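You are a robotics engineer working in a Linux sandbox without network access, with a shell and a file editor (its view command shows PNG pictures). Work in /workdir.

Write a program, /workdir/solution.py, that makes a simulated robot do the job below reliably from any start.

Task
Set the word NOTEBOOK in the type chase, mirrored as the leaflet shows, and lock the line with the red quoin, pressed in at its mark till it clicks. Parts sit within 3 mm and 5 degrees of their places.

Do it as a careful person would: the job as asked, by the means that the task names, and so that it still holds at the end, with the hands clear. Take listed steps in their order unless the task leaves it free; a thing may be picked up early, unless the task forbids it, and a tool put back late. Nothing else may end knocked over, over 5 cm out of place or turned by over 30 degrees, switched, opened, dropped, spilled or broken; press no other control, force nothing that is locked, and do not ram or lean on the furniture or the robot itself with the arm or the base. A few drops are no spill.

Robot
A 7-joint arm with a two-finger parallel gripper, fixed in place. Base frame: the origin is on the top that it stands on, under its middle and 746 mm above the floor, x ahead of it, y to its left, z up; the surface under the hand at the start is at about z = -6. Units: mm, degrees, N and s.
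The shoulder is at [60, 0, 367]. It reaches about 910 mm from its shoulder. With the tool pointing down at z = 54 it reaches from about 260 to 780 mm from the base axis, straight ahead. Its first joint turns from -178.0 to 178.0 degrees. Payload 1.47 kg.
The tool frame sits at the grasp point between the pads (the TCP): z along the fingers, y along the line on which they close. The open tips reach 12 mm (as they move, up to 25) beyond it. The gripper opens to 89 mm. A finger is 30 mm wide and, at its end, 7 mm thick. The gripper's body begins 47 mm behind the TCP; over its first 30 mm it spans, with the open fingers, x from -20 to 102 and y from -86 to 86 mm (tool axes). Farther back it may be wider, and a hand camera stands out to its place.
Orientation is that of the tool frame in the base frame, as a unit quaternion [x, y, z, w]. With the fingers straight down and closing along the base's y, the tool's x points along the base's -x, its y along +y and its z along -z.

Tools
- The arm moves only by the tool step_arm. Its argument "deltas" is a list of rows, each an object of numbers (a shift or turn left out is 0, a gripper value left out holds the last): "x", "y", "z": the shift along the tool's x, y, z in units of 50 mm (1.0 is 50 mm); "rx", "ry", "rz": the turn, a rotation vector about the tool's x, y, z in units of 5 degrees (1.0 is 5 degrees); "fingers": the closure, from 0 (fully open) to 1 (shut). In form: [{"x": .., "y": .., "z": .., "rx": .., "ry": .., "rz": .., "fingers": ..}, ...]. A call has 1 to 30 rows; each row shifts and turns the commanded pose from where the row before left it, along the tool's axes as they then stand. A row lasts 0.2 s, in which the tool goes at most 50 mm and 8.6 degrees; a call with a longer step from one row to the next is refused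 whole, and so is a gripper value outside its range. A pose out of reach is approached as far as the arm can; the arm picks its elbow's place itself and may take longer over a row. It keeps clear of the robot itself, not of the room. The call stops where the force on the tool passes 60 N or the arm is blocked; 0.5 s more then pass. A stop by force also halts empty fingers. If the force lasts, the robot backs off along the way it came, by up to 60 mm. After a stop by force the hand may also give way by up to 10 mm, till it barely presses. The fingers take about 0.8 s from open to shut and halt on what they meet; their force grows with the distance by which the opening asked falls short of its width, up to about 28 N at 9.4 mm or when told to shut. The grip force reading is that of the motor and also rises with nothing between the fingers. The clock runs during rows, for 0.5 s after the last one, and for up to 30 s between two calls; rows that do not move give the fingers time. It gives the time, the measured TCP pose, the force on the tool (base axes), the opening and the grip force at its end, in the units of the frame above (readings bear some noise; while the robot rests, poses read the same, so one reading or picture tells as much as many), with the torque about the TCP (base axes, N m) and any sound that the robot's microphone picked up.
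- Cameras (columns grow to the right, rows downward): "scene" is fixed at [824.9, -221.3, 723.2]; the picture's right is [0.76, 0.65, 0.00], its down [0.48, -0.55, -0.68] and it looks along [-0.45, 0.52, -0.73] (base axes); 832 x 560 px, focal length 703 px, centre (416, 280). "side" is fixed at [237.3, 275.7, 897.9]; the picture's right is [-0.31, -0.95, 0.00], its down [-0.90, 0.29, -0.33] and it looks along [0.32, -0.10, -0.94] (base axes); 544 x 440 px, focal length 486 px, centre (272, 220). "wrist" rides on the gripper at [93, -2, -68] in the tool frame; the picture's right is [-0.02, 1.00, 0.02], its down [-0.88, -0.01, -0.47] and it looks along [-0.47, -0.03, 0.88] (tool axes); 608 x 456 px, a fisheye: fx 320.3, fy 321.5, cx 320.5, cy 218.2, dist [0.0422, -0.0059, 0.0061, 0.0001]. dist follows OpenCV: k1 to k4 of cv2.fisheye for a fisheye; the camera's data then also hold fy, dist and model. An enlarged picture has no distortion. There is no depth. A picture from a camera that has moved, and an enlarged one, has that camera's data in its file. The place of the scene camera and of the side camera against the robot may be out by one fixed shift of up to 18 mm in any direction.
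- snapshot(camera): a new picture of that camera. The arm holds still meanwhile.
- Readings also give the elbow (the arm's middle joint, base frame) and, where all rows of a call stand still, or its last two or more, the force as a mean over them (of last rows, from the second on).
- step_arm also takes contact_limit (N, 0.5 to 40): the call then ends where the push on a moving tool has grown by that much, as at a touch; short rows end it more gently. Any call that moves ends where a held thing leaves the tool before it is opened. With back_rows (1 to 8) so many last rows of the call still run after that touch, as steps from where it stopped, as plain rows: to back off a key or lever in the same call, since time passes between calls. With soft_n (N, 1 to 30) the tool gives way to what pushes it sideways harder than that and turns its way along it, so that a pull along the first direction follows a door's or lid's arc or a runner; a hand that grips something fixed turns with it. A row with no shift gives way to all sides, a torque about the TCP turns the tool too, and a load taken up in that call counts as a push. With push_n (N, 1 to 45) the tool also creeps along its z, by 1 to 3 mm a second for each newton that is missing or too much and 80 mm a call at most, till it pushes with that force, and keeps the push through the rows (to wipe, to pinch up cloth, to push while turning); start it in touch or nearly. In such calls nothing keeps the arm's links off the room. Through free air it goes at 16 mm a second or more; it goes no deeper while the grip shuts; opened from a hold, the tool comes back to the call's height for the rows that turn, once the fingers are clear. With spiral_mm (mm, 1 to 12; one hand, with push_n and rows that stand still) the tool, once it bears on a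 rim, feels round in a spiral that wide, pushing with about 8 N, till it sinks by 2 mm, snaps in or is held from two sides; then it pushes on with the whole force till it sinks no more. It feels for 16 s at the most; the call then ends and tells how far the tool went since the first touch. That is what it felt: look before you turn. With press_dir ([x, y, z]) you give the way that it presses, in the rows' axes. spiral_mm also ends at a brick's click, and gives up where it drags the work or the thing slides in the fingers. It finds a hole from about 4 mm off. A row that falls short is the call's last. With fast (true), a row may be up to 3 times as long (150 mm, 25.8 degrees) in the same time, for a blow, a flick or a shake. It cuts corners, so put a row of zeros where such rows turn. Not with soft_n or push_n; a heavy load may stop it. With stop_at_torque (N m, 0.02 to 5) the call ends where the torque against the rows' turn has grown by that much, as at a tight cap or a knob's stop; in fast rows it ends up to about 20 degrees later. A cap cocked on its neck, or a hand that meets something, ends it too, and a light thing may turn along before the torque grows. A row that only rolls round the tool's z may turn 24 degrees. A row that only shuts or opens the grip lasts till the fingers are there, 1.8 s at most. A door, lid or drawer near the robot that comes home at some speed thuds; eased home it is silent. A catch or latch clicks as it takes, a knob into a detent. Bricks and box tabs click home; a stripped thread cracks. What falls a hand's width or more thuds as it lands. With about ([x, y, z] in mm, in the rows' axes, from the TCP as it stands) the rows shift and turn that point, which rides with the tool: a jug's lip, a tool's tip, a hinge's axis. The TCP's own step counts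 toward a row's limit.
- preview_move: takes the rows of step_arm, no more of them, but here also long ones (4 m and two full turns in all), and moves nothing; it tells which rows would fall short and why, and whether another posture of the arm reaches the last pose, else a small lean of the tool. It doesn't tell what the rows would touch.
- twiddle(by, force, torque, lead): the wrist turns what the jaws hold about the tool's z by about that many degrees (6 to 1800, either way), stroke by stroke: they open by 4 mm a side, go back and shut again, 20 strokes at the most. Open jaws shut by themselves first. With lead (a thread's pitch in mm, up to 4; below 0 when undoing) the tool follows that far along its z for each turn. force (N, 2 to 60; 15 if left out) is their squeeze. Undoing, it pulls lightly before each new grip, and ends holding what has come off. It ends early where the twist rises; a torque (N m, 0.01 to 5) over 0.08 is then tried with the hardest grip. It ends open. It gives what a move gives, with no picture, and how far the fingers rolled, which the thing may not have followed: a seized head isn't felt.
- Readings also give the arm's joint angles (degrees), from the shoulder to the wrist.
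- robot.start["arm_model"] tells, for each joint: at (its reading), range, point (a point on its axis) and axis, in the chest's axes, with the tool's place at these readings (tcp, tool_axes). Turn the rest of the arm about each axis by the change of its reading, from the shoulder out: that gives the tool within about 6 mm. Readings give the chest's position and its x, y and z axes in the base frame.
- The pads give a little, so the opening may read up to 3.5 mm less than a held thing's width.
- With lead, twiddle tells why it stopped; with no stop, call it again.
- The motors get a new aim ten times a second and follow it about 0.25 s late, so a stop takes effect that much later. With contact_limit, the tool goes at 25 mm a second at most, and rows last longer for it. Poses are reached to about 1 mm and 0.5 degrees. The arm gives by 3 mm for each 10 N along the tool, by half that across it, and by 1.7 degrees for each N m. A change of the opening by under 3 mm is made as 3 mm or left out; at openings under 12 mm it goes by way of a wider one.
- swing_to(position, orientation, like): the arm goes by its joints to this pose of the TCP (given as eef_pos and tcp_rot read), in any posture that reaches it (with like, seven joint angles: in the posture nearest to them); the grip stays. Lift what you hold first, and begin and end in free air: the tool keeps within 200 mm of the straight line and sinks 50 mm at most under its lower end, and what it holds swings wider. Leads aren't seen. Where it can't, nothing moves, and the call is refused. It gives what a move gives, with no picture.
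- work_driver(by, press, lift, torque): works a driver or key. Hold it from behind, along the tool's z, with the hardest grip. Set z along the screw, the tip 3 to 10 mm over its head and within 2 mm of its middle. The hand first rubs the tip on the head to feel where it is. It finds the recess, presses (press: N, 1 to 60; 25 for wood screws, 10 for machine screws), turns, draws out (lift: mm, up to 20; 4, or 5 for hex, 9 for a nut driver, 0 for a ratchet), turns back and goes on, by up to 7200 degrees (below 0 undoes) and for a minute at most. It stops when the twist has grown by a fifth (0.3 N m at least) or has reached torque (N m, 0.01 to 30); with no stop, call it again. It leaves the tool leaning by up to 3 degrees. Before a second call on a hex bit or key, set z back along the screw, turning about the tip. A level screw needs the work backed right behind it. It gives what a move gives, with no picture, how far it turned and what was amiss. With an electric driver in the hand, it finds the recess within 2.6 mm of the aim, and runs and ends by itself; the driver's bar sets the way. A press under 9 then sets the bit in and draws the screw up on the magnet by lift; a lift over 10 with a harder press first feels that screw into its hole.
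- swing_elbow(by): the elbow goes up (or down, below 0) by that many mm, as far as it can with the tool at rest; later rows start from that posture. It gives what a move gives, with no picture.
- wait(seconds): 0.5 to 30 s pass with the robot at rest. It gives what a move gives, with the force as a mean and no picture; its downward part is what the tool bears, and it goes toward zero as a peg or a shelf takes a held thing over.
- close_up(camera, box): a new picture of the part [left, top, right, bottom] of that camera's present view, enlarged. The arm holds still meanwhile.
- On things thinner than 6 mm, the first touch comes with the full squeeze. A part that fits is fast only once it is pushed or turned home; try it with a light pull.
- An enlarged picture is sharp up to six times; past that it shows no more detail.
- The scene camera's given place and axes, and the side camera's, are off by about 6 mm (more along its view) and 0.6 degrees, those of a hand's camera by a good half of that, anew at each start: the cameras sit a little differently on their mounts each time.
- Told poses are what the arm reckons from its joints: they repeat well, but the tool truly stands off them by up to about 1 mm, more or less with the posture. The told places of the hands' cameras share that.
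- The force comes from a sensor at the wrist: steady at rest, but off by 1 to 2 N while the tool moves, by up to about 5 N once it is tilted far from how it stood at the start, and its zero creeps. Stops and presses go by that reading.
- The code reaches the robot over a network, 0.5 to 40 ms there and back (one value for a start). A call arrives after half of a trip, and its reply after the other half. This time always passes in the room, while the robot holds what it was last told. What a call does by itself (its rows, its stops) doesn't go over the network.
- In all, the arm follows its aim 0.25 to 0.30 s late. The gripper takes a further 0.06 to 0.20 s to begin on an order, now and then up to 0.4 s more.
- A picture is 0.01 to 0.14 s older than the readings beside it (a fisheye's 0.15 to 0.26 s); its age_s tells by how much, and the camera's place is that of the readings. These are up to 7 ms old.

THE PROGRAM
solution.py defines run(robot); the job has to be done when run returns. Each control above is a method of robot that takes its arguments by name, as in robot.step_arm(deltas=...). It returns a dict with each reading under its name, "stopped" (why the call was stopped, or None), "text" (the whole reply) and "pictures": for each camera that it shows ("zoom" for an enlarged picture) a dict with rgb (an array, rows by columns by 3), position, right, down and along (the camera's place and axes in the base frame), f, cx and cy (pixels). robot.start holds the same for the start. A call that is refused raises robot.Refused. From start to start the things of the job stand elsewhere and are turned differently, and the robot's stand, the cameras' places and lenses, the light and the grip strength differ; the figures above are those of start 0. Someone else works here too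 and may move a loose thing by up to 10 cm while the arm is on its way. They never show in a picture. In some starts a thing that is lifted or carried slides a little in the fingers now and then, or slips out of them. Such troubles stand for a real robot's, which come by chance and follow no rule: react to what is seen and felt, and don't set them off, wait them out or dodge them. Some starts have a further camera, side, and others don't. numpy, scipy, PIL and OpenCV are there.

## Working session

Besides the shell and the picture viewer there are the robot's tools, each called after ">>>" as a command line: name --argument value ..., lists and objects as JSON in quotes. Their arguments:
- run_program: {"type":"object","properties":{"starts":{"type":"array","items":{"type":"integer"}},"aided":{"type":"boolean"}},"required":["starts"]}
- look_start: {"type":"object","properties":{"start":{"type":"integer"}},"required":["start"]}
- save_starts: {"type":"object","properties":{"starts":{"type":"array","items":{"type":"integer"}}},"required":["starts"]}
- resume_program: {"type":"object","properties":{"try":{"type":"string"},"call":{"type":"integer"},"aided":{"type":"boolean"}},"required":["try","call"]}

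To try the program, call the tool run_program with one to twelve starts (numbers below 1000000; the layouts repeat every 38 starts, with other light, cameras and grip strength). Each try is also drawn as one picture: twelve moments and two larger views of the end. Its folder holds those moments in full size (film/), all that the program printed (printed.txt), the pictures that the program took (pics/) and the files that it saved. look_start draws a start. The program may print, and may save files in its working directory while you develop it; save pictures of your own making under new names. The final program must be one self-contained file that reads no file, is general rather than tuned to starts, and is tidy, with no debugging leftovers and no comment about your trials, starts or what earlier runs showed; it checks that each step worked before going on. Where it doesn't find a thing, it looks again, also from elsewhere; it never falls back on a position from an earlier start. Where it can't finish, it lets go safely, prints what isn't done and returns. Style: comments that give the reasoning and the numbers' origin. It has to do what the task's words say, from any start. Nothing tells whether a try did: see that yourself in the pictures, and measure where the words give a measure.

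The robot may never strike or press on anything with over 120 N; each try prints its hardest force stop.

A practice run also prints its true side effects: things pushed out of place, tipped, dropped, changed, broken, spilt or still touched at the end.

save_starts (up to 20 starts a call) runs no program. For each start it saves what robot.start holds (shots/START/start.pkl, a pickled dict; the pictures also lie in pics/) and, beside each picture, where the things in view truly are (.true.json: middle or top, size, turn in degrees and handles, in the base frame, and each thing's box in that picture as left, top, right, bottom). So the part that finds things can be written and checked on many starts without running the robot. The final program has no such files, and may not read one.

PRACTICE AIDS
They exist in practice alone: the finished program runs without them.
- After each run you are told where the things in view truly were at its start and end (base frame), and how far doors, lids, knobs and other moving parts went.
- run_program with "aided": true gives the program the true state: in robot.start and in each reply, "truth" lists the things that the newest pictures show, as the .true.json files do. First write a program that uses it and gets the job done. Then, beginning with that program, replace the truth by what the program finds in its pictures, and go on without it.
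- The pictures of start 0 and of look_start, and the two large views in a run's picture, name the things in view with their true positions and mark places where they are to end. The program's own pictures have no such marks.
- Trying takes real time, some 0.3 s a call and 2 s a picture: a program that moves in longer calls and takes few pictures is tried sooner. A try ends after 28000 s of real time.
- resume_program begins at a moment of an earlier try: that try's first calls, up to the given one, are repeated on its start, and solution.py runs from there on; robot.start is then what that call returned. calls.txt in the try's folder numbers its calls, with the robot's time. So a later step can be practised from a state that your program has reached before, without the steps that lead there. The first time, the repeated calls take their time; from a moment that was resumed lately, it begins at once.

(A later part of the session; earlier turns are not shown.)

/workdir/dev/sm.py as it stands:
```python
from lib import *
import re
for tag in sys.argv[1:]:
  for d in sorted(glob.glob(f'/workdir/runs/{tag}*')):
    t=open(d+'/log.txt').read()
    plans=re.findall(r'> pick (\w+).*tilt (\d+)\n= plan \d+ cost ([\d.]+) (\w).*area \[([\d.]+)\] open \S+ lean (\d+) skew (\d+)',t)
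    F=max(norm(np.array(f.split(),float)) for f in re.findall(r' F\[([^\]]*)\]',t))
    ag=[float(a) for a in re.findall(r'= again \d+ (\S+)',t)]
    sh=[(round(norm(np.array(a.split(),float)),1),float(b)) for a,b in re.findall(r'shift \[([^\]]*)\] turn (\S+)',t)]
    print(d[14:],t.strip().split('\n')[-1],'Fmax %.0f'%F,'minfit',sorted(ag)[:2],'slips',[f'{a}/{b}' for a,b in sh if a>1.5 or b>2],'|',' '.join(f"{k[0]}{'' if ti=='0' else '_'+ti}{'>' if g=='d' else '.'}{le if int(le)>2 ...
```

>>> run_program --starts '[1,6,13,14,20,28]'

```text
start 1: the program ran to its end; ended at 346 s after 275 calls; force stops 0; side effects: type e1 is still touched; picture: runs/012_start1/film.png
truly, at the start (base frame, mm): letter n type middle [628.0, 222.0, 5.0], turned -147.0 degrees; letter o type middle [657.0, 76.0, 15.0], turned -5.0 degrees; letter t type middle [809.0, 161.0, 5.0], turned -77.0 degrees; letter e type middle [182.0, 94.0, 15.0], turned -7.0 degrees; letter b type middle [252.0, 216.0, 5.0], turned 5.0 degrees; letter o type middle [722.0, 163.0, 5.0], turned -56.0 degrees; letter o type middle [562.0, 27.0, 10.0], turned -69.0 degrees; letter k type middle [203.0, 24.0, 4.0], turned 170.0 degrees; locking quoin middle [424.0, 177.0, 2.0], turned -175.0 degrees; leaflet middle [401.0, 348.0, 116.0], turned 2.0 degrees; letter a type middle [190.0, 157.0, 15.0], turned -7.0 degrees; letter d type middle [285.0, 146.0, 15.0], turned -7.0 degrees; letter l type middle [278.0, 83.0, 15.0], turned -7.0 degrees
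truly, at the end (base frame, mm): letter n type middle [511.0, 57.0, 27.0], turned 173.0 degrees; letter o type middle [657.0, 76.0, 15.0], turned -5.0 degrees; letter t type middle [477.0, 61.0, 27.0], turned -7.0 degrees; letter e type middle [471.0, -49.0, 73.0], turned -7.0 degrees; letter b type middle [252.0, 216.0, 5.0], turned 5.0 degrees; letter o type middle [722.0, 163.0, 5.0], turned -56.0 degrees; letter o type middle [494.0, 59.0, 27.0], turned 173.0 degrees; letter k type middle [203.0, 24.0, 4.0], turned 170.0 degrees; locking quoin middle [424.0, 177.0, 2.0], turned -175.0 degrees; letter p type middle [657.0, 38.0, 15.0], turned -7.0 degrees; letter l type middle [278.0, 83.0, 15.0], turned -7.0 degrees; letter d type middle [285.0, 146.0, 15.0], turned -7.0 degrees; letter a type middle [190.0, 157.0, 15.0], turned -7.0 degrees; leaflet middle [407.0, 368.0, 116.0], turned 1.0 degrees
Looking again: no place to put the piece down.
Looking again: no place to put the piece down.
Looking again: no place to put the piece down.
Looking again: no place to put the piece down.
Looking again: no place to put the piece down.
Not done: no place to put the piece down.

start 6: the program ran to its end; ended at 607 s after 502 calls; force stops 1, the hardest at 94 N; side effects: none; picture: runs/012_start6/film.png
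truly, at the start (base frame, mm): letter n type middle [639.0, 167.0, 13.0], turned -49.0 degrees; letter o type middle [606.0, 269.0, 3.0], turned 97.0 degrees; letter t type middle [783.0, 114.0, 13.0], turned 23.0 degrees; letter e type middle [231.0, 147.0, 13.0], turned -3.0 degrees; letter b type middle [304.0, 260.0, 0.0], turned -170.0 degrees; letter o type middle [838.0, 286.0, 3.0], turned 35.0 degrees; letter o type middle [670.0, 88.0, 13.0], turned -80.0 degrees; letter k type middle [275.0, 172.0, 13.0], turned 11.0 degrees; locking quoin middle [402.0, 238.0, 0.0], turned -101.0 degrees; letter l type middle [326.0, 142.0, 14.0], turned -3.0 degrees
truly, at the end (base frame, mm): letter n type middle [558.0, 131.0, 24.0], turned -3.0 degrees; letter o type middle [541.0, 132.0, 24.0], turned 177.0 degrees; letter t type middle [525.0, 132.0, 24.0], turned -3.0 degrees; letter e type middle [511.0, 133.0, 24.0], turned -3.0 degrees; letter b type middle [497.0, 134.0, 24.0], turned -3.0 degrees; letter o type middle [463.0, 136.0, 24.0], turned -3.0 degrees; letter o type middle [480.0, 135.0, 24.0], turned 177.0 degrees; letter k type middle [446.0, 137.0, 24.0], turned -3.0 degrees; locking quoin middle [429.0, 138.0, 30.0], turned 177.0 degrees; letter l type middle [326.0, 142.0, 14.0], turned -3.0 degrees; letter d type middle [330.0, 206.0, 14.0], turned -3.0 degrees; letter a type middle [234.0, 211.0, 13.0], turned -3.0 degrees; leaflet middle [521.0, 450.0, 132.0], turned -3.0 degrees; letter p type middle [708.0, 120.0, 13.0], turned -3.0 degrees
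Looking again: a swing ended early: the force on the tool passed its limit at 94 N (the readings are from after the stop); the commanded pose is now the measured one.
NOTEBOOK is set and the quoin has clicked home.

start 13: the program ran to its end; ended at 669 s after 535 calls; force stops 0; side effects: none; picture: runs/012_start13/film.png
truly, at the start (base frame, mm): letter n type middle [586.0, 156.0, 6.0], turned -81.0 degrees; letter o type middle [607.0, 274.0, 6.0], turned -72.0 degrees; letter t type middle [659.0, 172.0, 6.0], turned 103.0 degrees; letter e type middle [200.0, -52.0, 6.0], turned -31.0 degrees; letter b type middle [194.0, 145.0, 16.0], turned -6.0 degrees; letter o type middle [731.0, 172.0, 6.0], turned -23.0 degrees; letter o type middle [536.0, 18.0, 16.0], turned 62.0 degrees; letter k type middle [188.0, 17.0, 4.0], turned -137.0 degrees; locking quoin middle [430.0, 146.0, 3.0], turned -40.0 degrees; leaflet middle [342.0, 356.0, 125.0], turned -5.0 degrees; letter p type middle [614.0, 37.0, 16.0], turned -6.0 degrees; letter d type middle [242.0, 140.0, 16.0], turned -6.0 degrees; letter l type middle [235.0, 76.0, 15.0], turned -6.0 degrees; letter a type middle [146.0, 150.0, 16.0], turned -6.0 degrees
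truly, at the end (base frame, mm): letter n type middle [471.0, 53.0, 29.0], turned 174.0 degrees; letter o type middle [387.0, 62.0, 29.0], turned -6.0 degrees; letter t type middle [435.0, 57.0, 29.0], turned -6.0 degrees; letter e type middle [420.0, 58.0, 29.0], turned -6.0 degrees; letter b type middle [405.0, 60.0, 29.0], turned -6.0 degrees; letter o type middle [368.0, 64.0, 29.0], turned -6.0 degrees; letter o type middle [453.0, 55.0, 29.0], turned -6.0 degrees; letter k type middle [349.0, 66.0, 29.0], turned -6.0 degrees; locking quoin middle [330.0, 68.0, 36.0], turned 174.0 degrees; letter l type middle [235.0, 76.0, 15.0], turned -6.0 degrees; letter d type middle [242.0, 140.0, 16.0], turned -6.0 degrees; letter a type middle [146.0, 150.0, 16.0], turned -6.0 degrees; leaflet middle [342.0, 356.0, 125.0], turned -5.0 degrees; letter p type middle [614.0, 37.0, 16.0], turned -6.0 degrees
Looking again: B does not sit in its place.
NOTEBOOK is set and the quoin has clicked home.

start 14: the program ran to its end; ended at 1122 s after 1028 calls; force stops 0; side effects: type b1 is still touched; picture: runs/012_start14/film.png
truly, at the start (base frame, mm): letter n type middle [392.0, -483.0, 2.0], turned -81.0 degrees; letter o type middle [476.0, -539.0, 5.0], turned -31.0 degrees; letter t type middle [285.0, -662.0, 4.0], turned 122.0 degrees; letter e type middle [283.0, -118.0, 15.0], turned -83.0 degrees; letter b type middle [419.0, -140.0, 2.0], turned 95.0 degrees; letter o type middle [501.0, -664.0, 5.0], turned -110.0 degrees; letter o type middle [309.0, -520.0, 15.0], turned -101.0 degrees; letter k type middle [320.0, -161.0, 15.0], turned -86.0 degrees; locking quoin middle [428.0, -368.0, 2.0], turned -80.0 degrees; letter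 p type middle [338.0, -593.0, 17.0], turned -83.0 degrees; letter l type middle [294.0, -213.0, 15.0], turned -83.0 degrees; letter d type middle [358.0, -206.0, 16.0], turned -83.0 degrees
truly, at the end (base frame, mm): letter n type middle [322.0, -443.0, 26.0], turned 97.0 degrees; letter o type middle [476.0, -539.0, 5.0], turned -31.0 degrees; letter t type middle [319.0, -410.0, 26.0], turned -83.0 degrees; letter e type middle [317.0, -396.0, 26.0], turned -83.0 degrees; letter b type middle [222.0, -414.0, 67.0], turned 3.0 degrees; letter o type middle [501.0, -664.0, 5.0], turned -110.0 degrees; letter o type middle [321.0, -426.0, 26.0], turned -83.0 degrees; letter k type middle [320.0, -161.0, 15.0], turned -86.0 degrees; locking quoin middle [428.0, -368.0, 2.0], turned -80.0 degrees; letter l type middle [294.0, -213.0, 15.0], turned -83.0 degrees; letter d type middle [358.0, -206.0, 16.0], turned -83.0 degrees; letter p type middle [338.0, -593.0, 17.0], turned -83.0 degrees; letter a type middle [347.0, -110.0, 16.0], turned -83.0 degrees; leaflet middle [592.0, -366.0, 124.0], turned -80.0 degrees
Looking again: the piece left the fingers.
Looking again: B is not where it was.
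Looking again: the piece left the fingers.
Looking again: the piece left the fingers.
Looking again: something is in the way on the table.
Not done: no place to put the piece down.

start 20: the program ran to its end; ended at 652 s after 520 calls; force stops 0; side effects: none; picture: runs/012_start20/film.png
truly, at the start (base frame, mm): letter n type middle [516.0, -268.0, 13.0], turned -44.0 degrees; letter o type middle [595.0, -257.0, 2.0], turned -59.0 degrees; letter t type middle [402.0, -431.0, 3.0], turned 42.0 degrees; letter e type middle [164.0, -131.0, 3.0], turned 89.0 degrees; letter b type middle [305.0, 60.0, 3.0], turned -108.0 degrees; letter o type middle [510.0, -486.0, 3.0], turned -7.0 degrees; letter o type middle [431.0, -307.0, 13.0], turned 45.0 degrees; letter k type middle [175.0, -96.0, 1.0], turned 146.0 degrees; locking quoin middle [487.0, -194.0, 0.0], turned 108.0 degrees; letter l type middle [242.0, -66.0, 14.0], turned -47.0 degrees; letter p type middle [500.0, -347.0, 14.0], turned -47.0 degrees; letter d type middle [289.0, -22.0, 13.0], turned -47.0 degrees; letter a type middle [224.0, 48.0, 14.0], turned -47.0 degrees; leaflet middle [517.0, 25.0, 118.0], turned -52.0 degrees
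truly, at the end (base frame, mm): letter n type middle [400.0, -234.0, 24.0], turned -47.0 degrees; letter o type middle [347.0, -178.0, 24.0], turned 133.0 degrees; letter t type middle [377.0, -210.0, 24.0], turned -47.0 degrees; letter e type middle [368.0, -200.0, 24.0], turned -47.0 degrees; letter b type middle [359.0, -190.0, 24.0], turned -47.0 degrees; letter o type middle [336.0, -165.0, 24.0], turned -47.0 degrees; letter o type middle [388.0, -222.0, 24.0], turned 133.0 degrees; letter k type middle [324.0, -153.0, 24.0], turned -47.0 degrees; locking quoin middle [313.0, -140.0, 30.0], turned -47.0 degrees; letter l type middle [242.0, -66.0, 14.0], turned -47.0 degrees; letter d type middle [289.0, -22.0, 13.0], turned -47.0 degrees; letter a type middle [224.0, 48.0, 14.0], turned -47.0 degrees; leaflet middle [517.0, 25.0, 118.0], turned -52.0 degrees; letter p type middle [500.0, -347.0, 14.0], turned -47.0 degrees
Looking again: a swing ended early: the held thing left the tool; the commanded pose is now the measured one.
NOTEBOOK is set and the quoin has clicked home.

start 28: the program ran to its end; ended at 199 s after 206 calls; force stops 0; side effects: type n1 is still touched; picture: runs/012_start28/film.png
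truly, at the start (base frame, mm): letter n type middle [530.0, 307.0, 11.0], turned -179.0 degrees; letter o type middle [620.0, 331.0, 19.0], turned 1.0 degrees; letter t type middle [668.0, 268.0, 19.0], turned 1.0 degrees; letter e type middle [180.0, 351.0, 19.0], turned 94.0 degrees; letter b type middle [142.0, 261.0, 19.0], turned -1.0 degrees; letter o type middle [668.0, 332.0, 19.0], turned 1.0 degrees; letter o type middle [457.0, 188.0, 7.0], turned 92.0 degrees; letter k type middle [275.0, 157.0, 9.0], turned -43.0 degrees; locking quoin middle [257.0, 423.0, 5.0], turned -163.0 degrees; letter l type middle [238.0, 262.0, 20.0], turned 1.0 degrees; letter d type middle [238.0, 326.0, 18.0], turned 1.0 degrees; letter a type middle [142.0, 325.0, 19.0], turned 1.0 degrees; leaflet middle [384.0, 552.0, 124.0], turned -2.0 degrees
truly, at the end (base frame, mm): letter n type middle [374.0, 120.0, 206.0], turned -142.0 degrees; letter o type middle [620.0, 331.0, 19.0], turned 1.0 degrees; letter t type middle [668.0, 268.0, 19.0], turned 1.0 degrees; letter e type middle [180.0, 351.0, 19.0], turned 94.0 degrees; letter b type middle [142.0, 261.0, 19.0], turned -1.0 degrees; letter o type middle [668.0, 332.0, 19.0], turned 1.0 degrees; letter o type middle [457.0, 188.0, 7.0], turned 92.0 degrees; letter k type middle [275.0, 157.0, 9.0], turned -43.0 degrees; locking quoin middle [257.0, 423.0, 5.0], turned -163.0 degrees; letter l type middle [238.0, 262.0, 20.0], turned 1.0 degrees; letter d type middle [238.0, 326.0, 18.0], turned 1.0 degrees; letter p type middle [620.0, 267.0, 19.0], turned 1.0 degrees; letter a type middle [142.0, 325.0, 19.0], turned 1.0 degrees
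Looking again: no place to put the piece down.
Looking again: no place to put the piece down.
Looking again: no place to put the piece down.
Looking again: no place to put the piece down.
Looking again: no place to put the piece down.
Not done: no place to put the piece down.
```

```bash
cd /workdir/dev && python sm.py 012
```

```text
012_start1 real 334 cpu 38 Fmax 3 minfit [0.82, 0.86] slips ['4.7/38.3'] | N> O_29. O> T. T> E> [] REF 2
012_start13 real 651 cpu 63 Fmax 10 minfit [0.32, 0.76] slips ['1.7/0.6', '3.7/24.0', '2.2/18.5', '2.1/28.4', '2.4/0.3'] | N> O> T> E> E> B> B> O> O> N_90.30 K_90. K> K> q_90. q> [('6}', 'snap')] REF 5
012_start14 real 1024 cpu 87 Fmax 4 minfit [0.13, 0.78] slips ['0.4/2.1', '0.3/2.4', '0.1/2.1', '0.9/2.1', '0.7/2.2', '0.8/2.1', '0.9/2.2', '0.6/2.2', '1.0/2.1', '1.0/2.1'] | N_90. N_90.60 N_90.60 N> O> T_90. T_90. T> E> B_90. B_90. B_90. B_90. B_90. B_90. B_90. B_90. B_90. B_90. B_90. B_90. B_90. B_90. B_90. B_90. B_90. B_90. B_90. B_90. B_90. B_90.60 [] REF 35
012_start20 real 634 cpu 59 Fmax 10 minfit [0.79, 0.81] slips ['2.1/0.1', '1.1/2.3', '1.9/1.3', '2.2/0.2'] | N> O> T> E. E> B> O_90. O> O> K_90.45 K_90.65 K> K. K> q_90>55 q> [('6}', 'snap')] REF 5
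012_start28 real 225 cpu 27 Fmax 2 minfit [0.96] slips [] | N_55. [] REF 36
012_start6 real 590 cpu 54 Fmax 10 minfit [0.78, 0.82] slips ['1.6/0.3', '1.6/0.3'] | N> O> T> E> B_90.35 B_90. B_90.65 B> O> O.35 O> K> q_90. q_90. q> [('10}', 'snap')] REF 3
```

```bash
cd /workdir/runs; cat 012*/log.txt | grep -o "REFUSED.*" | sed 's/[0-9.]\+/N/g' | sort | uniq -c; cat 012*/log.txt | grep "fall short" | head -5; echo; grep -B12 -A6 "passed its limit" 012_start6/log.txt | head -24 | cut -c1-170; echo; awk '/^> pick E/{n++} n>=1' 012_start1/log.txt | head -32 | grep -v "pic$\|wait" | cut -c1-150
```

```text
     86 REFUSED it found no way there; nothing moved

  #57 pic
  #58 swing t79 [-279.8  141.4   78.4] F[ 0.2  0.4 -0.2] o19.5 g0.0    [ 57.   7.   5. 155. -26.  21.  24.]
  #59 wait t80 [-279.8  141.5   78.4] F[ 0.2  0.5 -0.2] o19.5 g0.0    
  #60 pic
= fit 0 2 0.0 None
  #61 swing t84 [-247.6  127.4   96.7] F[-0.   0.1 -0.1] o19.5 g0.0    [ 53.   1.   6. 161.  46.  10. 130.]
  #62 wait t85 [-247.2  127.4   96.8] F[-0.2  0.1  0.3] o19.5 g0.1    
  #63 pic
= fit 0 3 0.0 None
= fit 6 3 0.83 B at [-195.5  114.3  -23.4] yaw -160.3 tilt 90
< inspect B at [-195.5  114.3  -23.4] yaw -151.8 tilt 90
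> inspect [334.2 168.2 -17.8] False
  #64 swing t88 [-34.7 254.3  97.3] F[-0.2 -1.7  3.5] o20.4 g0.1  the force on the tool passed its limit at 94 N (the readings are from after the stop); the commanded pos
! TROUBLE in inspect Trouble('a swing ended early: the force on the tool passed its limit at 94 N (the readings are from after the stop); the commanded pose is now the me
! TROUBLE in survey Trouble('a swing ended early: the force on the tool passed its limit at 94 N (the readings are from after the stop); the commanded pose is now the mea
> let_go
> proofread
> survey 1
  #65 swing t89 [165.6 149.2 297.8] F[-0.   0.4 -0.5] o23.1 g0.0    [26. 33. -0. 74. -6. 64. 41.]
  #66 wait t90 [164.8 149.6 296.8] F[ 0.2  0.4 -0.6] o23.1 g0.0    
  #67 pic

> pick E at [-262.6   -1.4  -12. ] yaw -0.5 tilt 0
= plan 25 cost 1.3 direct piece in tool [13.   0.  27.7] area [59.3] open 32.0 lean 10 skew 0 cpu 1.4
  #257 swing t330 [-262.6   -0.9   65.4] F[-0.9  0.6  0.1] o26.2 g0.1    [ 28. -10.   0. 177.  22.  32.  15.]
  #259 step_ t331 [-262.4   -0.9   65.3] F[-0.9  0.6  0. ] o32.3 g0.0    
= again 261 0.94 E at [-262.7   -1.4  -11.7] yaw -0.1 tilt 0 d [-0.1 -0.   0.3]
  #262 step_ t332 [-262.7   -1.1   53.2] F[-1.   0.6  0.1] o32.3 g0.1    
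  #263 step_ t335 [-262.8   -1.2   14.9] F[-0.9  0.6  0.1] o32.3 g0.0 {'contact_limit': 6}   
  #264 step_ t336 [-262.7   -1.2   15. ] F[-1.1  0.5  0.1] o21.1 g28.4    
  #265 step_ t337 [-262.8   -1.6   66.8] F[-0.9  0.7 -0.6] o21.1 g27.6    
> put_down
  #266 swing t339 [  39.7 -111.    64.2] F[-1.   0.6 -0.7] o21.1 g28.1    [ -7.  28.  -0. 121.   0.  51.  -0.]
= again 268 0.96 E at [  37.9 -110.    33.9] yaw -0.1 tilt 39 d [-2.4 -0.  -4. ]
= load [ 8.1  0.  30. ] shift [-0.9 -0.   4.6] turn 38.3
! TROUBLE in put_down Trouble('no place to put the piece down')
> let_go
  #269 step_ t341 [  40.4 -110.    64.9] F[-1.1  0.6 -0.6] o21.1 g28.0    
  #270 step_ t342 [  40.2 -110.1   72.8] F[-1.2  0.5 -0.7] o21.1 g27.7    
> put_down
! TROUBLE in put_down Trouble('no place to put the piece down')
! TROUBLE in let_go Trouble('no place to put the piece down')
> let_go
  #271 step_ t343 [  40.3 -110.    72.7] F[-1.   0.5 -0.7] o21.1 g27.8    
  #272 step_ t344 [  40.3 -110.    72.7] F[-1.   0.5 -0.6] o21.1 g28.3    
> put_down
! TROUBLE in put_down Trouble('no place to put the piece down')
! TROUBLE in let_go Trouble('no place to put the piece down')
> let_go
  #273 step_ t344 [  40.3 -110.    72.7] F[-1.   0.5 -0.7] o21.1 g28.1    
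```

```bash
cd /workdir && wc -l src/*.py dev/*.py && cat src/00_head.py src/10_geom.py src/50_arm.py
```

```text
    13 src/00_head.py
   107 src/10_geom.py
   120 src/20_view.py
   130 src/30_chase.py
   322 src/40_pieces.py
    91 src/45_survey.py
   304 src/50_arm.py
   235 src/60_bench.py
   139 src/70_grasp.py
   264 src/80_job.py
    40 dev/ba.py
    46 dev/collect.py
    69 dev/debug.py
     7 dev/ev.py
    52 dev/exlib.py
    24 dev/glyph0.py
    18 dev/grip.py
    30 dev/kin.py
    41 dev/lib.py
    42 dev/mchase.py
    36 dev/mchase2.py
    11 dev/mont.py
    15 dev/plat.py
    10 dev/sm.py
     7 dev/t1.py
    10 dev/t2.py
    15 dev/t3.py
    30 dev/t4.py
    26 dev/t5.py
    10 dev/t6.py
    25 dev/t7.py
    21 dev/t8.py
    17 dev/t9.py
    12 dev/t_spot.py
     9 dev/truth.py
  2348 total
"""Sets NOTEBOOK, mirrored, in the type chase and locks the line with the red quoin."""
import copy
import dataclasses
import functools
import itertools
import re

import cv2
import numpy as np
from scipy.spatial import cKDTree
from scipy.spatial.transform import Rotation


# ------------------------------------------------------------------ geometry

UP = np.array([0.0, 0.0, 1.0])
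BOTH = np.array([-1.0, 1.0])


def turn(axis, degrees):
    """Rotation matrix (or a stack of them) about the axis 'x', 'y' or 'z'."""
    return Rotation.from_rotvec(np.multiply.outer(degrees, np.eye(3)['xyz'.index(axis)]), degrees=True).as_matrix()


def spin(vector):
    """Rotation matrix of a rotation vector in degrees."""
    return Rotation.from_rotvec(vector, degrees=True).as_matrix()


def spin_of(matrix):
    return Rotation.from_matrix(matrix).as_rotvec(degrees=True)


def norm(v):
    return np.linalg.norm(v, axis=-1)


def unit(v):
    return np.asarray(v) / (norm(v)[..., None] + 1e-12)


class Pose:
    """A rigid placement: world = R @ local + p."""

    def __init__(self, p=(0, 0, 0), R=None):
        self.p = np.array(p, float)
        self.R = np.eye(3) if R is None else np.array(R, float)

    def __matmul__(self, other):
        return Pose(self.R @ other.p + self.p, self.R @ other.R)

    def __call__(self, points):
        return np.asarray(points, float) @ self.R.T + self.p

    def local(self, points):
        return (np.asarray(points, float) - self.p) @ self.R

    def inverse(self):
        return Pose(-self.p @ self.R, self.R.T)

    def shifted(self, by):
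        return Pose(self.p + by, self.R)

    def nudged(self, x):
        """Shifted by x[:3] and turned by x[3:6], both in its own axes."""
        return self @ Pose(x[:3], spin(x[3:6]))

    def angle_to(self, other):
        return norm(spin_of(self.R.T @ other.R))

    @property
    def yaw(self):
        return np.degrees(np.arctan2(self.R[1, 0], self.R[0, 0]))


def outline(x0, x1, y0, y1, z, pitch):
    """Points along a level rectangle, corners left out, and its anticlockwise direction at each."""
    corners = np.array([[x0, y0, z], [x1, y0, z], [x1, y1, z], [x0, y1, z]], float)
    points, along = [], []
    for a, b in zip(corners, np.roll(corners, -1, 0)):
        n = max(4, int(norm(b - a) / pitch))
        points.append(a + np.outer(np.arange(1, n + 1) / (n + 1), b - a))
        along.append(np.tile(unit(b - a), (n, 1)))
    return np.vstack(points), np.vstack(along)


class Box:
    """A cuboid, by the pose of its middle and its half sizes."""

    def __init__(self, pose, half):
        self.pose, self.half = pose, np.array(half, float)

    @classmethod
    def spanning(cls, frame, x, y, z):
        low, high = np.transpose([x, y, z])
        return cls(frame @ Pose((low + high) / 2), (high - low) / 2)

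    def distance(self, points):
        d = abs(self.pose.local(points)) - self.half
        return norm(np.maximum(d, 0)) + np.minimum(d.max(-1), 0)

    def hides(self, eye, points, margin=0):
        """Which points it covers, grown by margin, for someone looking from eye."""
        start = self.pose.local(points)
        way = self.pose.local(eye) - start
        share = (np.multiply.outer(BOTH, self.half + margin)[:, None] - start) / np.where(way == 0, 1e-9, way)
        return np.maximum(share.min(0).max(-1), 0) < np.minimum(share.max(0).min(-1), 1)

    def gap(self, p, R, middles, halves):
        """For each frame (p, R): the least gap to the cuboids fixed in it, by separating axes."""
        mine = self.pose.R.T @ R
        theirs = np.broadcast_to(np.eye(3), mine.shape)
        crossed = np.cross(mine[:, :, None], theirs[:, None]).reshape(-1, 9, 3)
        axes = unit(np.concatenate([mine, theirs, crossed + 1e-6], 1))
        middle = (self.pose.p - p)[:, :, None]
        apart = abs(axes @ (R.transpose(0, 2, 1) @ middle) - axes @ middles.T)
        own = abs(axes @ mine.transpose(0, 2, 1)) @ self.half
        return (apart - own[..., None] - abs(axes) @ halves.T).max(1).min(1)


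# ------------------------------------------------------------------ the arm

FULL_OPENING = 89.0
TIP = 25.4              # the tips' reach beyond the TCP at the openings used here
PAD = 15.5              # half a finger's width, with half a millimetre to spare
# The robot's own stand as the fixed cameras show it: deck, foot, first link and mast.
STAND = [Box.spanning(Pose(), (-170, 143), (-138, 210), (68, 106)),
         Box.spanning(Pose(), (-125, 125), (-90, 90), (-20, 70)),
         Box.spanning(Pose(), (-10, 130), (-70, 70), (100, 440)),
         Box.spanning(Pose(), (-140, -50), (120, 210), (100, 1000))]


class Trouble(Exception):
    """A step did not work out; the caller may look again and retry."""


class OutOfReach(Trouble):
    """No grasp can be carried out on this piece as it lies."""


class Moved(Trouble):
    """The piece was found a little way off, so the plan has to be made anew."""


class Kinematics:
    """The arm's joints, from the model given at the start. Everything works on stacks of poses."""

    def __init__(self, start):
        model = start['arm_model']
        chest = Pose(start['chest position'], np.transpose(start['chest axes']))
        self.zero = np.array(model['at'])
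        self.low, self.high = np.transpose(model['range'])
        self.points, self.axes = chest(model['point']), unit(model['axis'] @ chest.R.T)
        self.tool = Pose(chest(model['tcp']), Rotation.from_quat(start['tcp_rot']).as_matrix())

    def forward(self, q):
        """Tool places and axes, and each joint's point and axis."""
        angles = np.radians(q - self.zero)[:, :, None, None]
        R, shift, points, axes = np.tile(np.eye(3), (len(q), 1, 1)), 0, [], []
        for j, (point, axis) in enumerate(zip(self.points, self.axes)):
            points.append(R @ point + shift)
            axes.append(R @ axis)
            K = np.cross(np.eye(3), axis)
            R = R @ (np.eye(3) + np.sin(angles[:, j]) * K + (1 - np.cos(angles[:, j])) * (K @ K))
            shift = points[-1] - R @ point
        return R @ self.tool.p + shift, R @ self.tool.R, np.stack(points, 1), np.stack(axes, 1)

    def descend(self, p, R, q, rounds=30):
        """Damped least squares from the postures q; keeps the elbow up and off the joints' ends."""
        q = np.array(np.broadcast_to(q, (len(p), 7)), float)
        spare = np.array([10, 8, 10, 4, 10, 6, 12])
        low, high = self.low + spare, self.high - spare
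        low[3] = 32     # straighter than this, the arm has no reach left for corrections
        for _ in range(rounds):
            at, axes_now, points, axes = self.forward(q)
            miss = np.hstack([(p - at) / 300, np.radians(spin_of(R @ axes_now.transpose(0, 2, 1)))])
            Jt = np.concatenate([np.cross(axes, at[:, None] - points) / 300, axes], 2)
            wish = np.clip(q, low, high)
            pull = 1.0 * (wish != q)
            wish[:, 2], pull[:, 2] = 0, 1e-3
            normal = Jt @ Jt.transpose(0, 2, 1) + (pull[:, None] + 2e-3) * np.eye(7)
            move = np.linalg.solve(normal, Jt @ miss[..., None] + (pull * np.radians(wish - q))[..., None])[..., 0]
            q += np.degrees(move) / np.maximum(1, abs(move).max(1, keepdims=True) / 0.5)
        return q, (norm(miss) < 0.008) & (abs(np.clip(q, low, high) - q).max(1) < 3) & (abs(q[:, 2]) < 60)

    def solve(self, p, R, now):
        """The handiest posture for each pose and its cost, which is infinite out of reach."""
        seeds = np.tile(np.array([now, [0, 30, 0, 120, 0, 50, 0], [0, 45, 0, 140, 0, -45, 0]])[:, None], (1, len(p), 1))
        seeds[:, :, 0] = np.degrees(np.arctan2(p[:, 1], p[:, 0] - self.points[0, 0])) - seeds[:, :, 2]
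        seeds, goals, axes = seeds.reshape(-1, 7), np.tile(p, (3, 1)), np.tile(R, (3, 1, 1))
        rest = self.forward(seeds)[1].transpose(0, 2, 1) @ axes
        roll = np.degrees(np.arctan2(rest[:, 1, 0] - rest[:, 0, 1], rest[:, 0, 0] + rest[:, 1, 1]))
        seeds[:, 6] = (seeds[:, 6] + roll + 180) % 360 - 180
        q, reached = self.descend(goals, axes, seeds)
        cost = (norm(q - now) / 200 + abs(q[:, 2]) / 40 + np.maximum(abs(q[:, 4]) - 95, 0) / 25
                + np.maximum(abs(q[:, 6]) - 130, 0) / 25)
        cost = np.where(reached, cost, np.inf).reshape(3, -1)
        return q.reshape(3, -1, 7)[cost.argmin(0), np.arange(len(p))], cost.min(0)


def hand_boxes(narrowest, widest):
    """Middles and half sizes of cuboids round the hand while its opening stays in that range.

    From close-ups of the hand; all but the fingers have some 5 mm added.
    """
    inner, outer = narrowest / 2, widest / 2
    spans = [((-20, 20), (-outer - 23, outer + 23), (-47, -12)),                      # links
             ((-11, 11), (-64 - 0.6 * outer, 64 + 0.6 * outer), (-80, -26)),          # knuckles
             ((-28, 34), (-56, 56), (-100, -41)), ((-43, 43), (-60, 60), (-200, -100)),   # body
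             ((-61, -28), (-26, 26), (-122, -72))]                                    # box on its back
    for side in (-1, 1):
        spans.append(((-PAD, PAD), sorted((side * inner, side * (outer + 7))), (-15, TIP)))
        spans.append(((-8, 8), sorted((side * inner, side * (outer + 14))), (-15, TIP - 7)))
    spans = np.array(spans, float)
    return spans.mean(2), np.ptp(spans, axis=2) / 2


class Arm:
    """Moves the hand clear of the given obstacles and takes pictures with its camera."""

    def __init__(self, robot):
        self.robot, self.reading = robot, robot.start
        self.kinematics = Kinematics(robot.start)
        self.aim = self.tool            # rows count from the commanded pose, not the measured one
        self.lens = View(robot.start['pictures']['wrist'])
        self.bracket = self.tool.inverse() @ self.lens.told
        self.mount = np.zeros(6)
        self.load = None                # the Box in the fingers, in the tool's frame
        self.at_rest = True
        self.clicked = False

    @property
    def tool(self):
        return Pose(self.reading['eef_pos'], Rotation.from_quat(self.reading['tcp_rot']).as_matrix())

    @property
    def joints(self):
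        return np.array(self.reading['joint angles'], float)

    @property
    def opening(self):
        return self.reading['opening']

    @property
    def force(self):
        return np.array(self.reading['wrist_force'], float)

    @property
    def eye(self):
        """The camera in the tool's frame."""
        return self.bracket.nudged(self.mount)

    def call(self, name, **arguments):
        try:
            self.reading = getattr(self.robot, name)(**arguments)
        except self.robot.Refused as refusal:
            raise Trouble(f'{name} was refused: {refusal}') from None
        self.at_rest = name == 'wait'
        self.clicked |= bool(re.search(r'heard:.*(click|snap)', self.reading['text']))
        return self.reading['stopped']

    # -------------------------------------------------------------- clearance

    def hand_gap(self, p, R, obstacles, openings=None, load=None):
        """Least gap between hand (and load) and the obstacles, for each tool pose; 30 means clear."""
        middles, halves = hand_boxes(*(openings or (self.opening, self.opening)))
        camera = self.eye([0, 0, -13])      # the middle of its 26 mm housing, on a stalk from the body
        balls = p[:, None] + np.array([camera, (camera + [35, 0, -120]) / 2]) @ R.transpose(0, 2, 1)
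        spine = p[:, None] + np.array([5, -50, -110, -170])[:, None] * R[:, None, :, 2]
        gap = np.full(len(p), 30.0)
        for box in obstacles:
            gap = np.minimum(gap, (box.distance(balls) - [26, 20]).min(1))
            near = np.flatnonzero((box.distance(spine).min(1) < 115) & (gap > -5))
            if len(near):
                gap[near] = np.minimum(gap[near], box.gap(p[near], R[near], middles, halves))
                if load:
                    gap[near] = np.minimum(gap[near], box.gap(p[near] + R[near] @ load.pose.p, R[near] @ load.pose.R,
                                                              np.zeros((1, 3)), load.half[None]))
        return gap

    def link_gap(self, q, obstacles):
        """The same for wrist and forearm, as balls round their joints; the robot minds its own stand."""
        points = self.kinematics.forward(q)[2]
        elbow, wrist = points[:, 3], points[:, 4]
        balls = np.stack([points[:, 6], *(wrist + (elbow - wrist) * k for k in (0, 0.25, 0.5, 0.75, 1))], 1)
        return np.min([(box.distance(balls) - [60, 75, 85, 85, 80, 80]).min(1)
                       for box in obstacles if box not in STAND], 0)

    def postures(self, p, R, obstacles):
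        q, cost = self.kinematics.solve(p, R, self.joints)
        return q, np.where(self.link_gap(q, obstacles) > 10, cost, np.inf)

    def swing_is_clear(self, a, b, obstacles):
        """Whether turning the joints evenly from a to b keeps a margin, and near the straight line."""
        share = np.linspace(0, 1, int(abs(b - a).max() / 1.5) + 3)[:, None]
        q = a + (b - a) * share
        p, R = self.kinematics.forward(q)[:2]
        gap = np.minimum(self.hand_gap(p, R, obstacles, load=self.load), self.link_gap(q, obstacles))
        # An end that is itself close to something is allowed that closeness for the first bit of the way.
        wanted = np.minimum(15, np.minimum(gap[0] - 1 + 0.1 * norm(p - p[0]), gap[-1] - 1 + 0.1 * norm(p - p[-1])))
        return ((gap >= wanted).all() and p[:, 2].min() > min(p[0, 2], p[-1, 2]) - 35
                and norm(p - p[0] - (p[-1] - p[0]) * share).max() < 150)

    # -------------------------------------------------------------- motion

    def swing(self, pose, q):
        stopped = self.call('swing_to', position=pose.p.tolist(), like=q.tolist(),
                            orientation=Rotation.from_matrix(pose.R).as_quat().tolist())
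        self.aim = pose
        if stopped or norm(self.tool.p - pose.p) > 5:
            self.aim = self.tool
            raise Trouble(f'a swing ended early: {stopped}')

    def route(self, goal, q, obstacles):
        """Stations (pose, posture) that lead to the goal by the lowest clear way, or None."""
        start = self.joints
        if self.swing_is_clear(start, q, obstacles):
            return [(goal, q)]
        for height, shares in itertools.product((110, 160, 230, 320), ([0.5], [0], [1], [0, 1], [0, 0.33, 0.67, 1])):
            seeds = start + np.outer(shares, q - start)
            p, R = self.kinematics.forward(seeds)[:2]
            p[:, 2] = np.maximum(np.interp(shares, [0, 1], [self.tool.p[2], goal.p[2]]), height)
            radius = norm(p[:, :2])[:, None]
            p[:, :2] *= np.clip(radius, 170 + height / 2, 920 - height * 1.2) / radius
            between, reached = self.kinematics.descend(p, R, seeds)
            chain = [start, *between, q]
            if reached.all() and all(self.swing_is_clear(a, b, obstacles) for a, b in zip(chain, chain[1:])):
                return [*zip(map(Pose, p, R), between), (goal, q)]
        return None

    def travel(self, goal, obstacles):
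        """Swings to the goal; False if there is no clear way or the robot refuses it."""
        q, cost = self.postures(goal.p[None], goal.R[None], obstacles)
        stations = self.route(goal, q[0], obstacles) if np.isfinite(cost[0]) else None
        for pose, posture in stations or ():
            before = self.reading
            try:
                self.swing(pose, posture)
            except Trouble:
                if self.reading is before:
                    return False
                raise
        return stations is not None

    def rows(self, waypoints, stride):
        """Rows of step_arm along straight lines through the waypoints, stride mm each at most."""
        rows, pose = [], self.aim
        for goal in waypoints:
            twist = spin_of(pose.R.T @ goal.R)
            n = int(max(norm(goal.p - pose.p) / stride, norm(twist) / 6)) + 1
            for i in range(n):
                shift = (goal.p - pose.p) @ pose.R @ spin(twist * i / n)
                rows.append(dict(zip(('x', 'y', 'z', 'rx', 'ry', 'rz'), (np.r_[shift / 50, twist / 5] / n).tolist())))
            pose = goal
        return rows

    def can_follow(self, waypoints):
        return 'fall short' not in self.robot.preview_move(deltas=self.rows(waypoints, 12))['text']

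    def slide(self, goal, stride=15, **options):
        """Goes straight to the goal; gives why it stopped early, or None."""
        start, rows = self.aim, self.rows([goal], stride)
        for i in range(0, len(rows), 30):
            stopped = self.call('step_arm', deltas=rows[i:i + 30], **options)
            if stopped:
                way = goal.p - start.p
                share = np.clip((self.tool.p - start.p) @ way / (way @ way + 1e-9), 0, 1)
                self.aim = Pose(start.p + share * way, start.R @ spin(share * spin_of(start.R.T @ goal.R)))
                if norm(self.aim.p - self.tool.p) > 4:
                    self.aim = self.tool
                return stopped
        self.aim = goal
        return None

    def set_opening(self, width):
        self.call('step_arm', deltas=[{'fingers': float(np.clip(1 - width / FULL_OPENING, 0, 1))}])

    def settle(self):
        """Pictures lag by up to a quarter second and forces are steady only at rest."""
        if not self.at_rest:
            self.call('wait', seconds=0.5)

    # -------------------------------------------------------------- looking

    def close_up(self, target, radius):
        """An enlarged wrist picture of the ball of that radius round the target."""
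        self.settle()
        camera = self.tool @ self.eye
        middle = self.lens.project(target, camera)
        half = max(self.lens.f[0] * np.arctan(radius / norm(target - camera.p)), 40)
        middle = np.clip(middle, 20, self.lens.size - 20)
        box = np.r_[np.maximum(middle - half, 0), np.minimum(middle + half, self.lens.size)]
        view = View(self.robot.close_up(camera='wrist', box=box.astype(int).tolist())['pictures']['zoom'], self.mount)
        view.screens = [Box.spanning(self.tool, 14.5 * BOTH, sorted(side * (self.opening / 2 + np.array([0, 7]))), (-45, TIP - 1))
                        for side in BOTH]
        return view

    def point_camera(self, target, eyes, obstacles, heading=None):
        """Brings the camera to the first workable one of the places eyes, with the target in sight.

        heading, if given, is the way in which the camera should stand out from the hand.
        """
        # The target lies 10 to 25 degrees inward of the tool's axis: in the picture, clear of the fingers.
        aims = np.array([turn('z', roll) @ turn('x', side) @ turn('y', inward)
                         for roll in range(0, 360, 24) for side in (-20, 0, 20) for inward in (10, 25)])
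        for eye in eyes:
            R = Rotation.align_vectors([unit(target - eye)], [UP])[0].as_matrix() @ aims
            lean = np.degrees(np.arccos(-R[:, 2, 2]))
            keep = lean < 60
            if heading is not None:
                keep &= unit(R[:, :2, 0]) @ heading[:2] > 0.9
            R, lean = R[keep], lean[keep]
            p = eye - R @ self.eye.p
            keep = self.hand_gap(p, R, obstacles) > 18
            if not keep.any():
                continue
            p, R = p[keep], R[keep]
            cost = self.postures(p, R, obstacles)[1] + lean[keep] / 60
            for i in np.argsort(cost)[:3]:
                if np.isfinite(cost[i]) and self.travel(Pose(p[i], R[i]), obstacles):
                    return True
        return False
```

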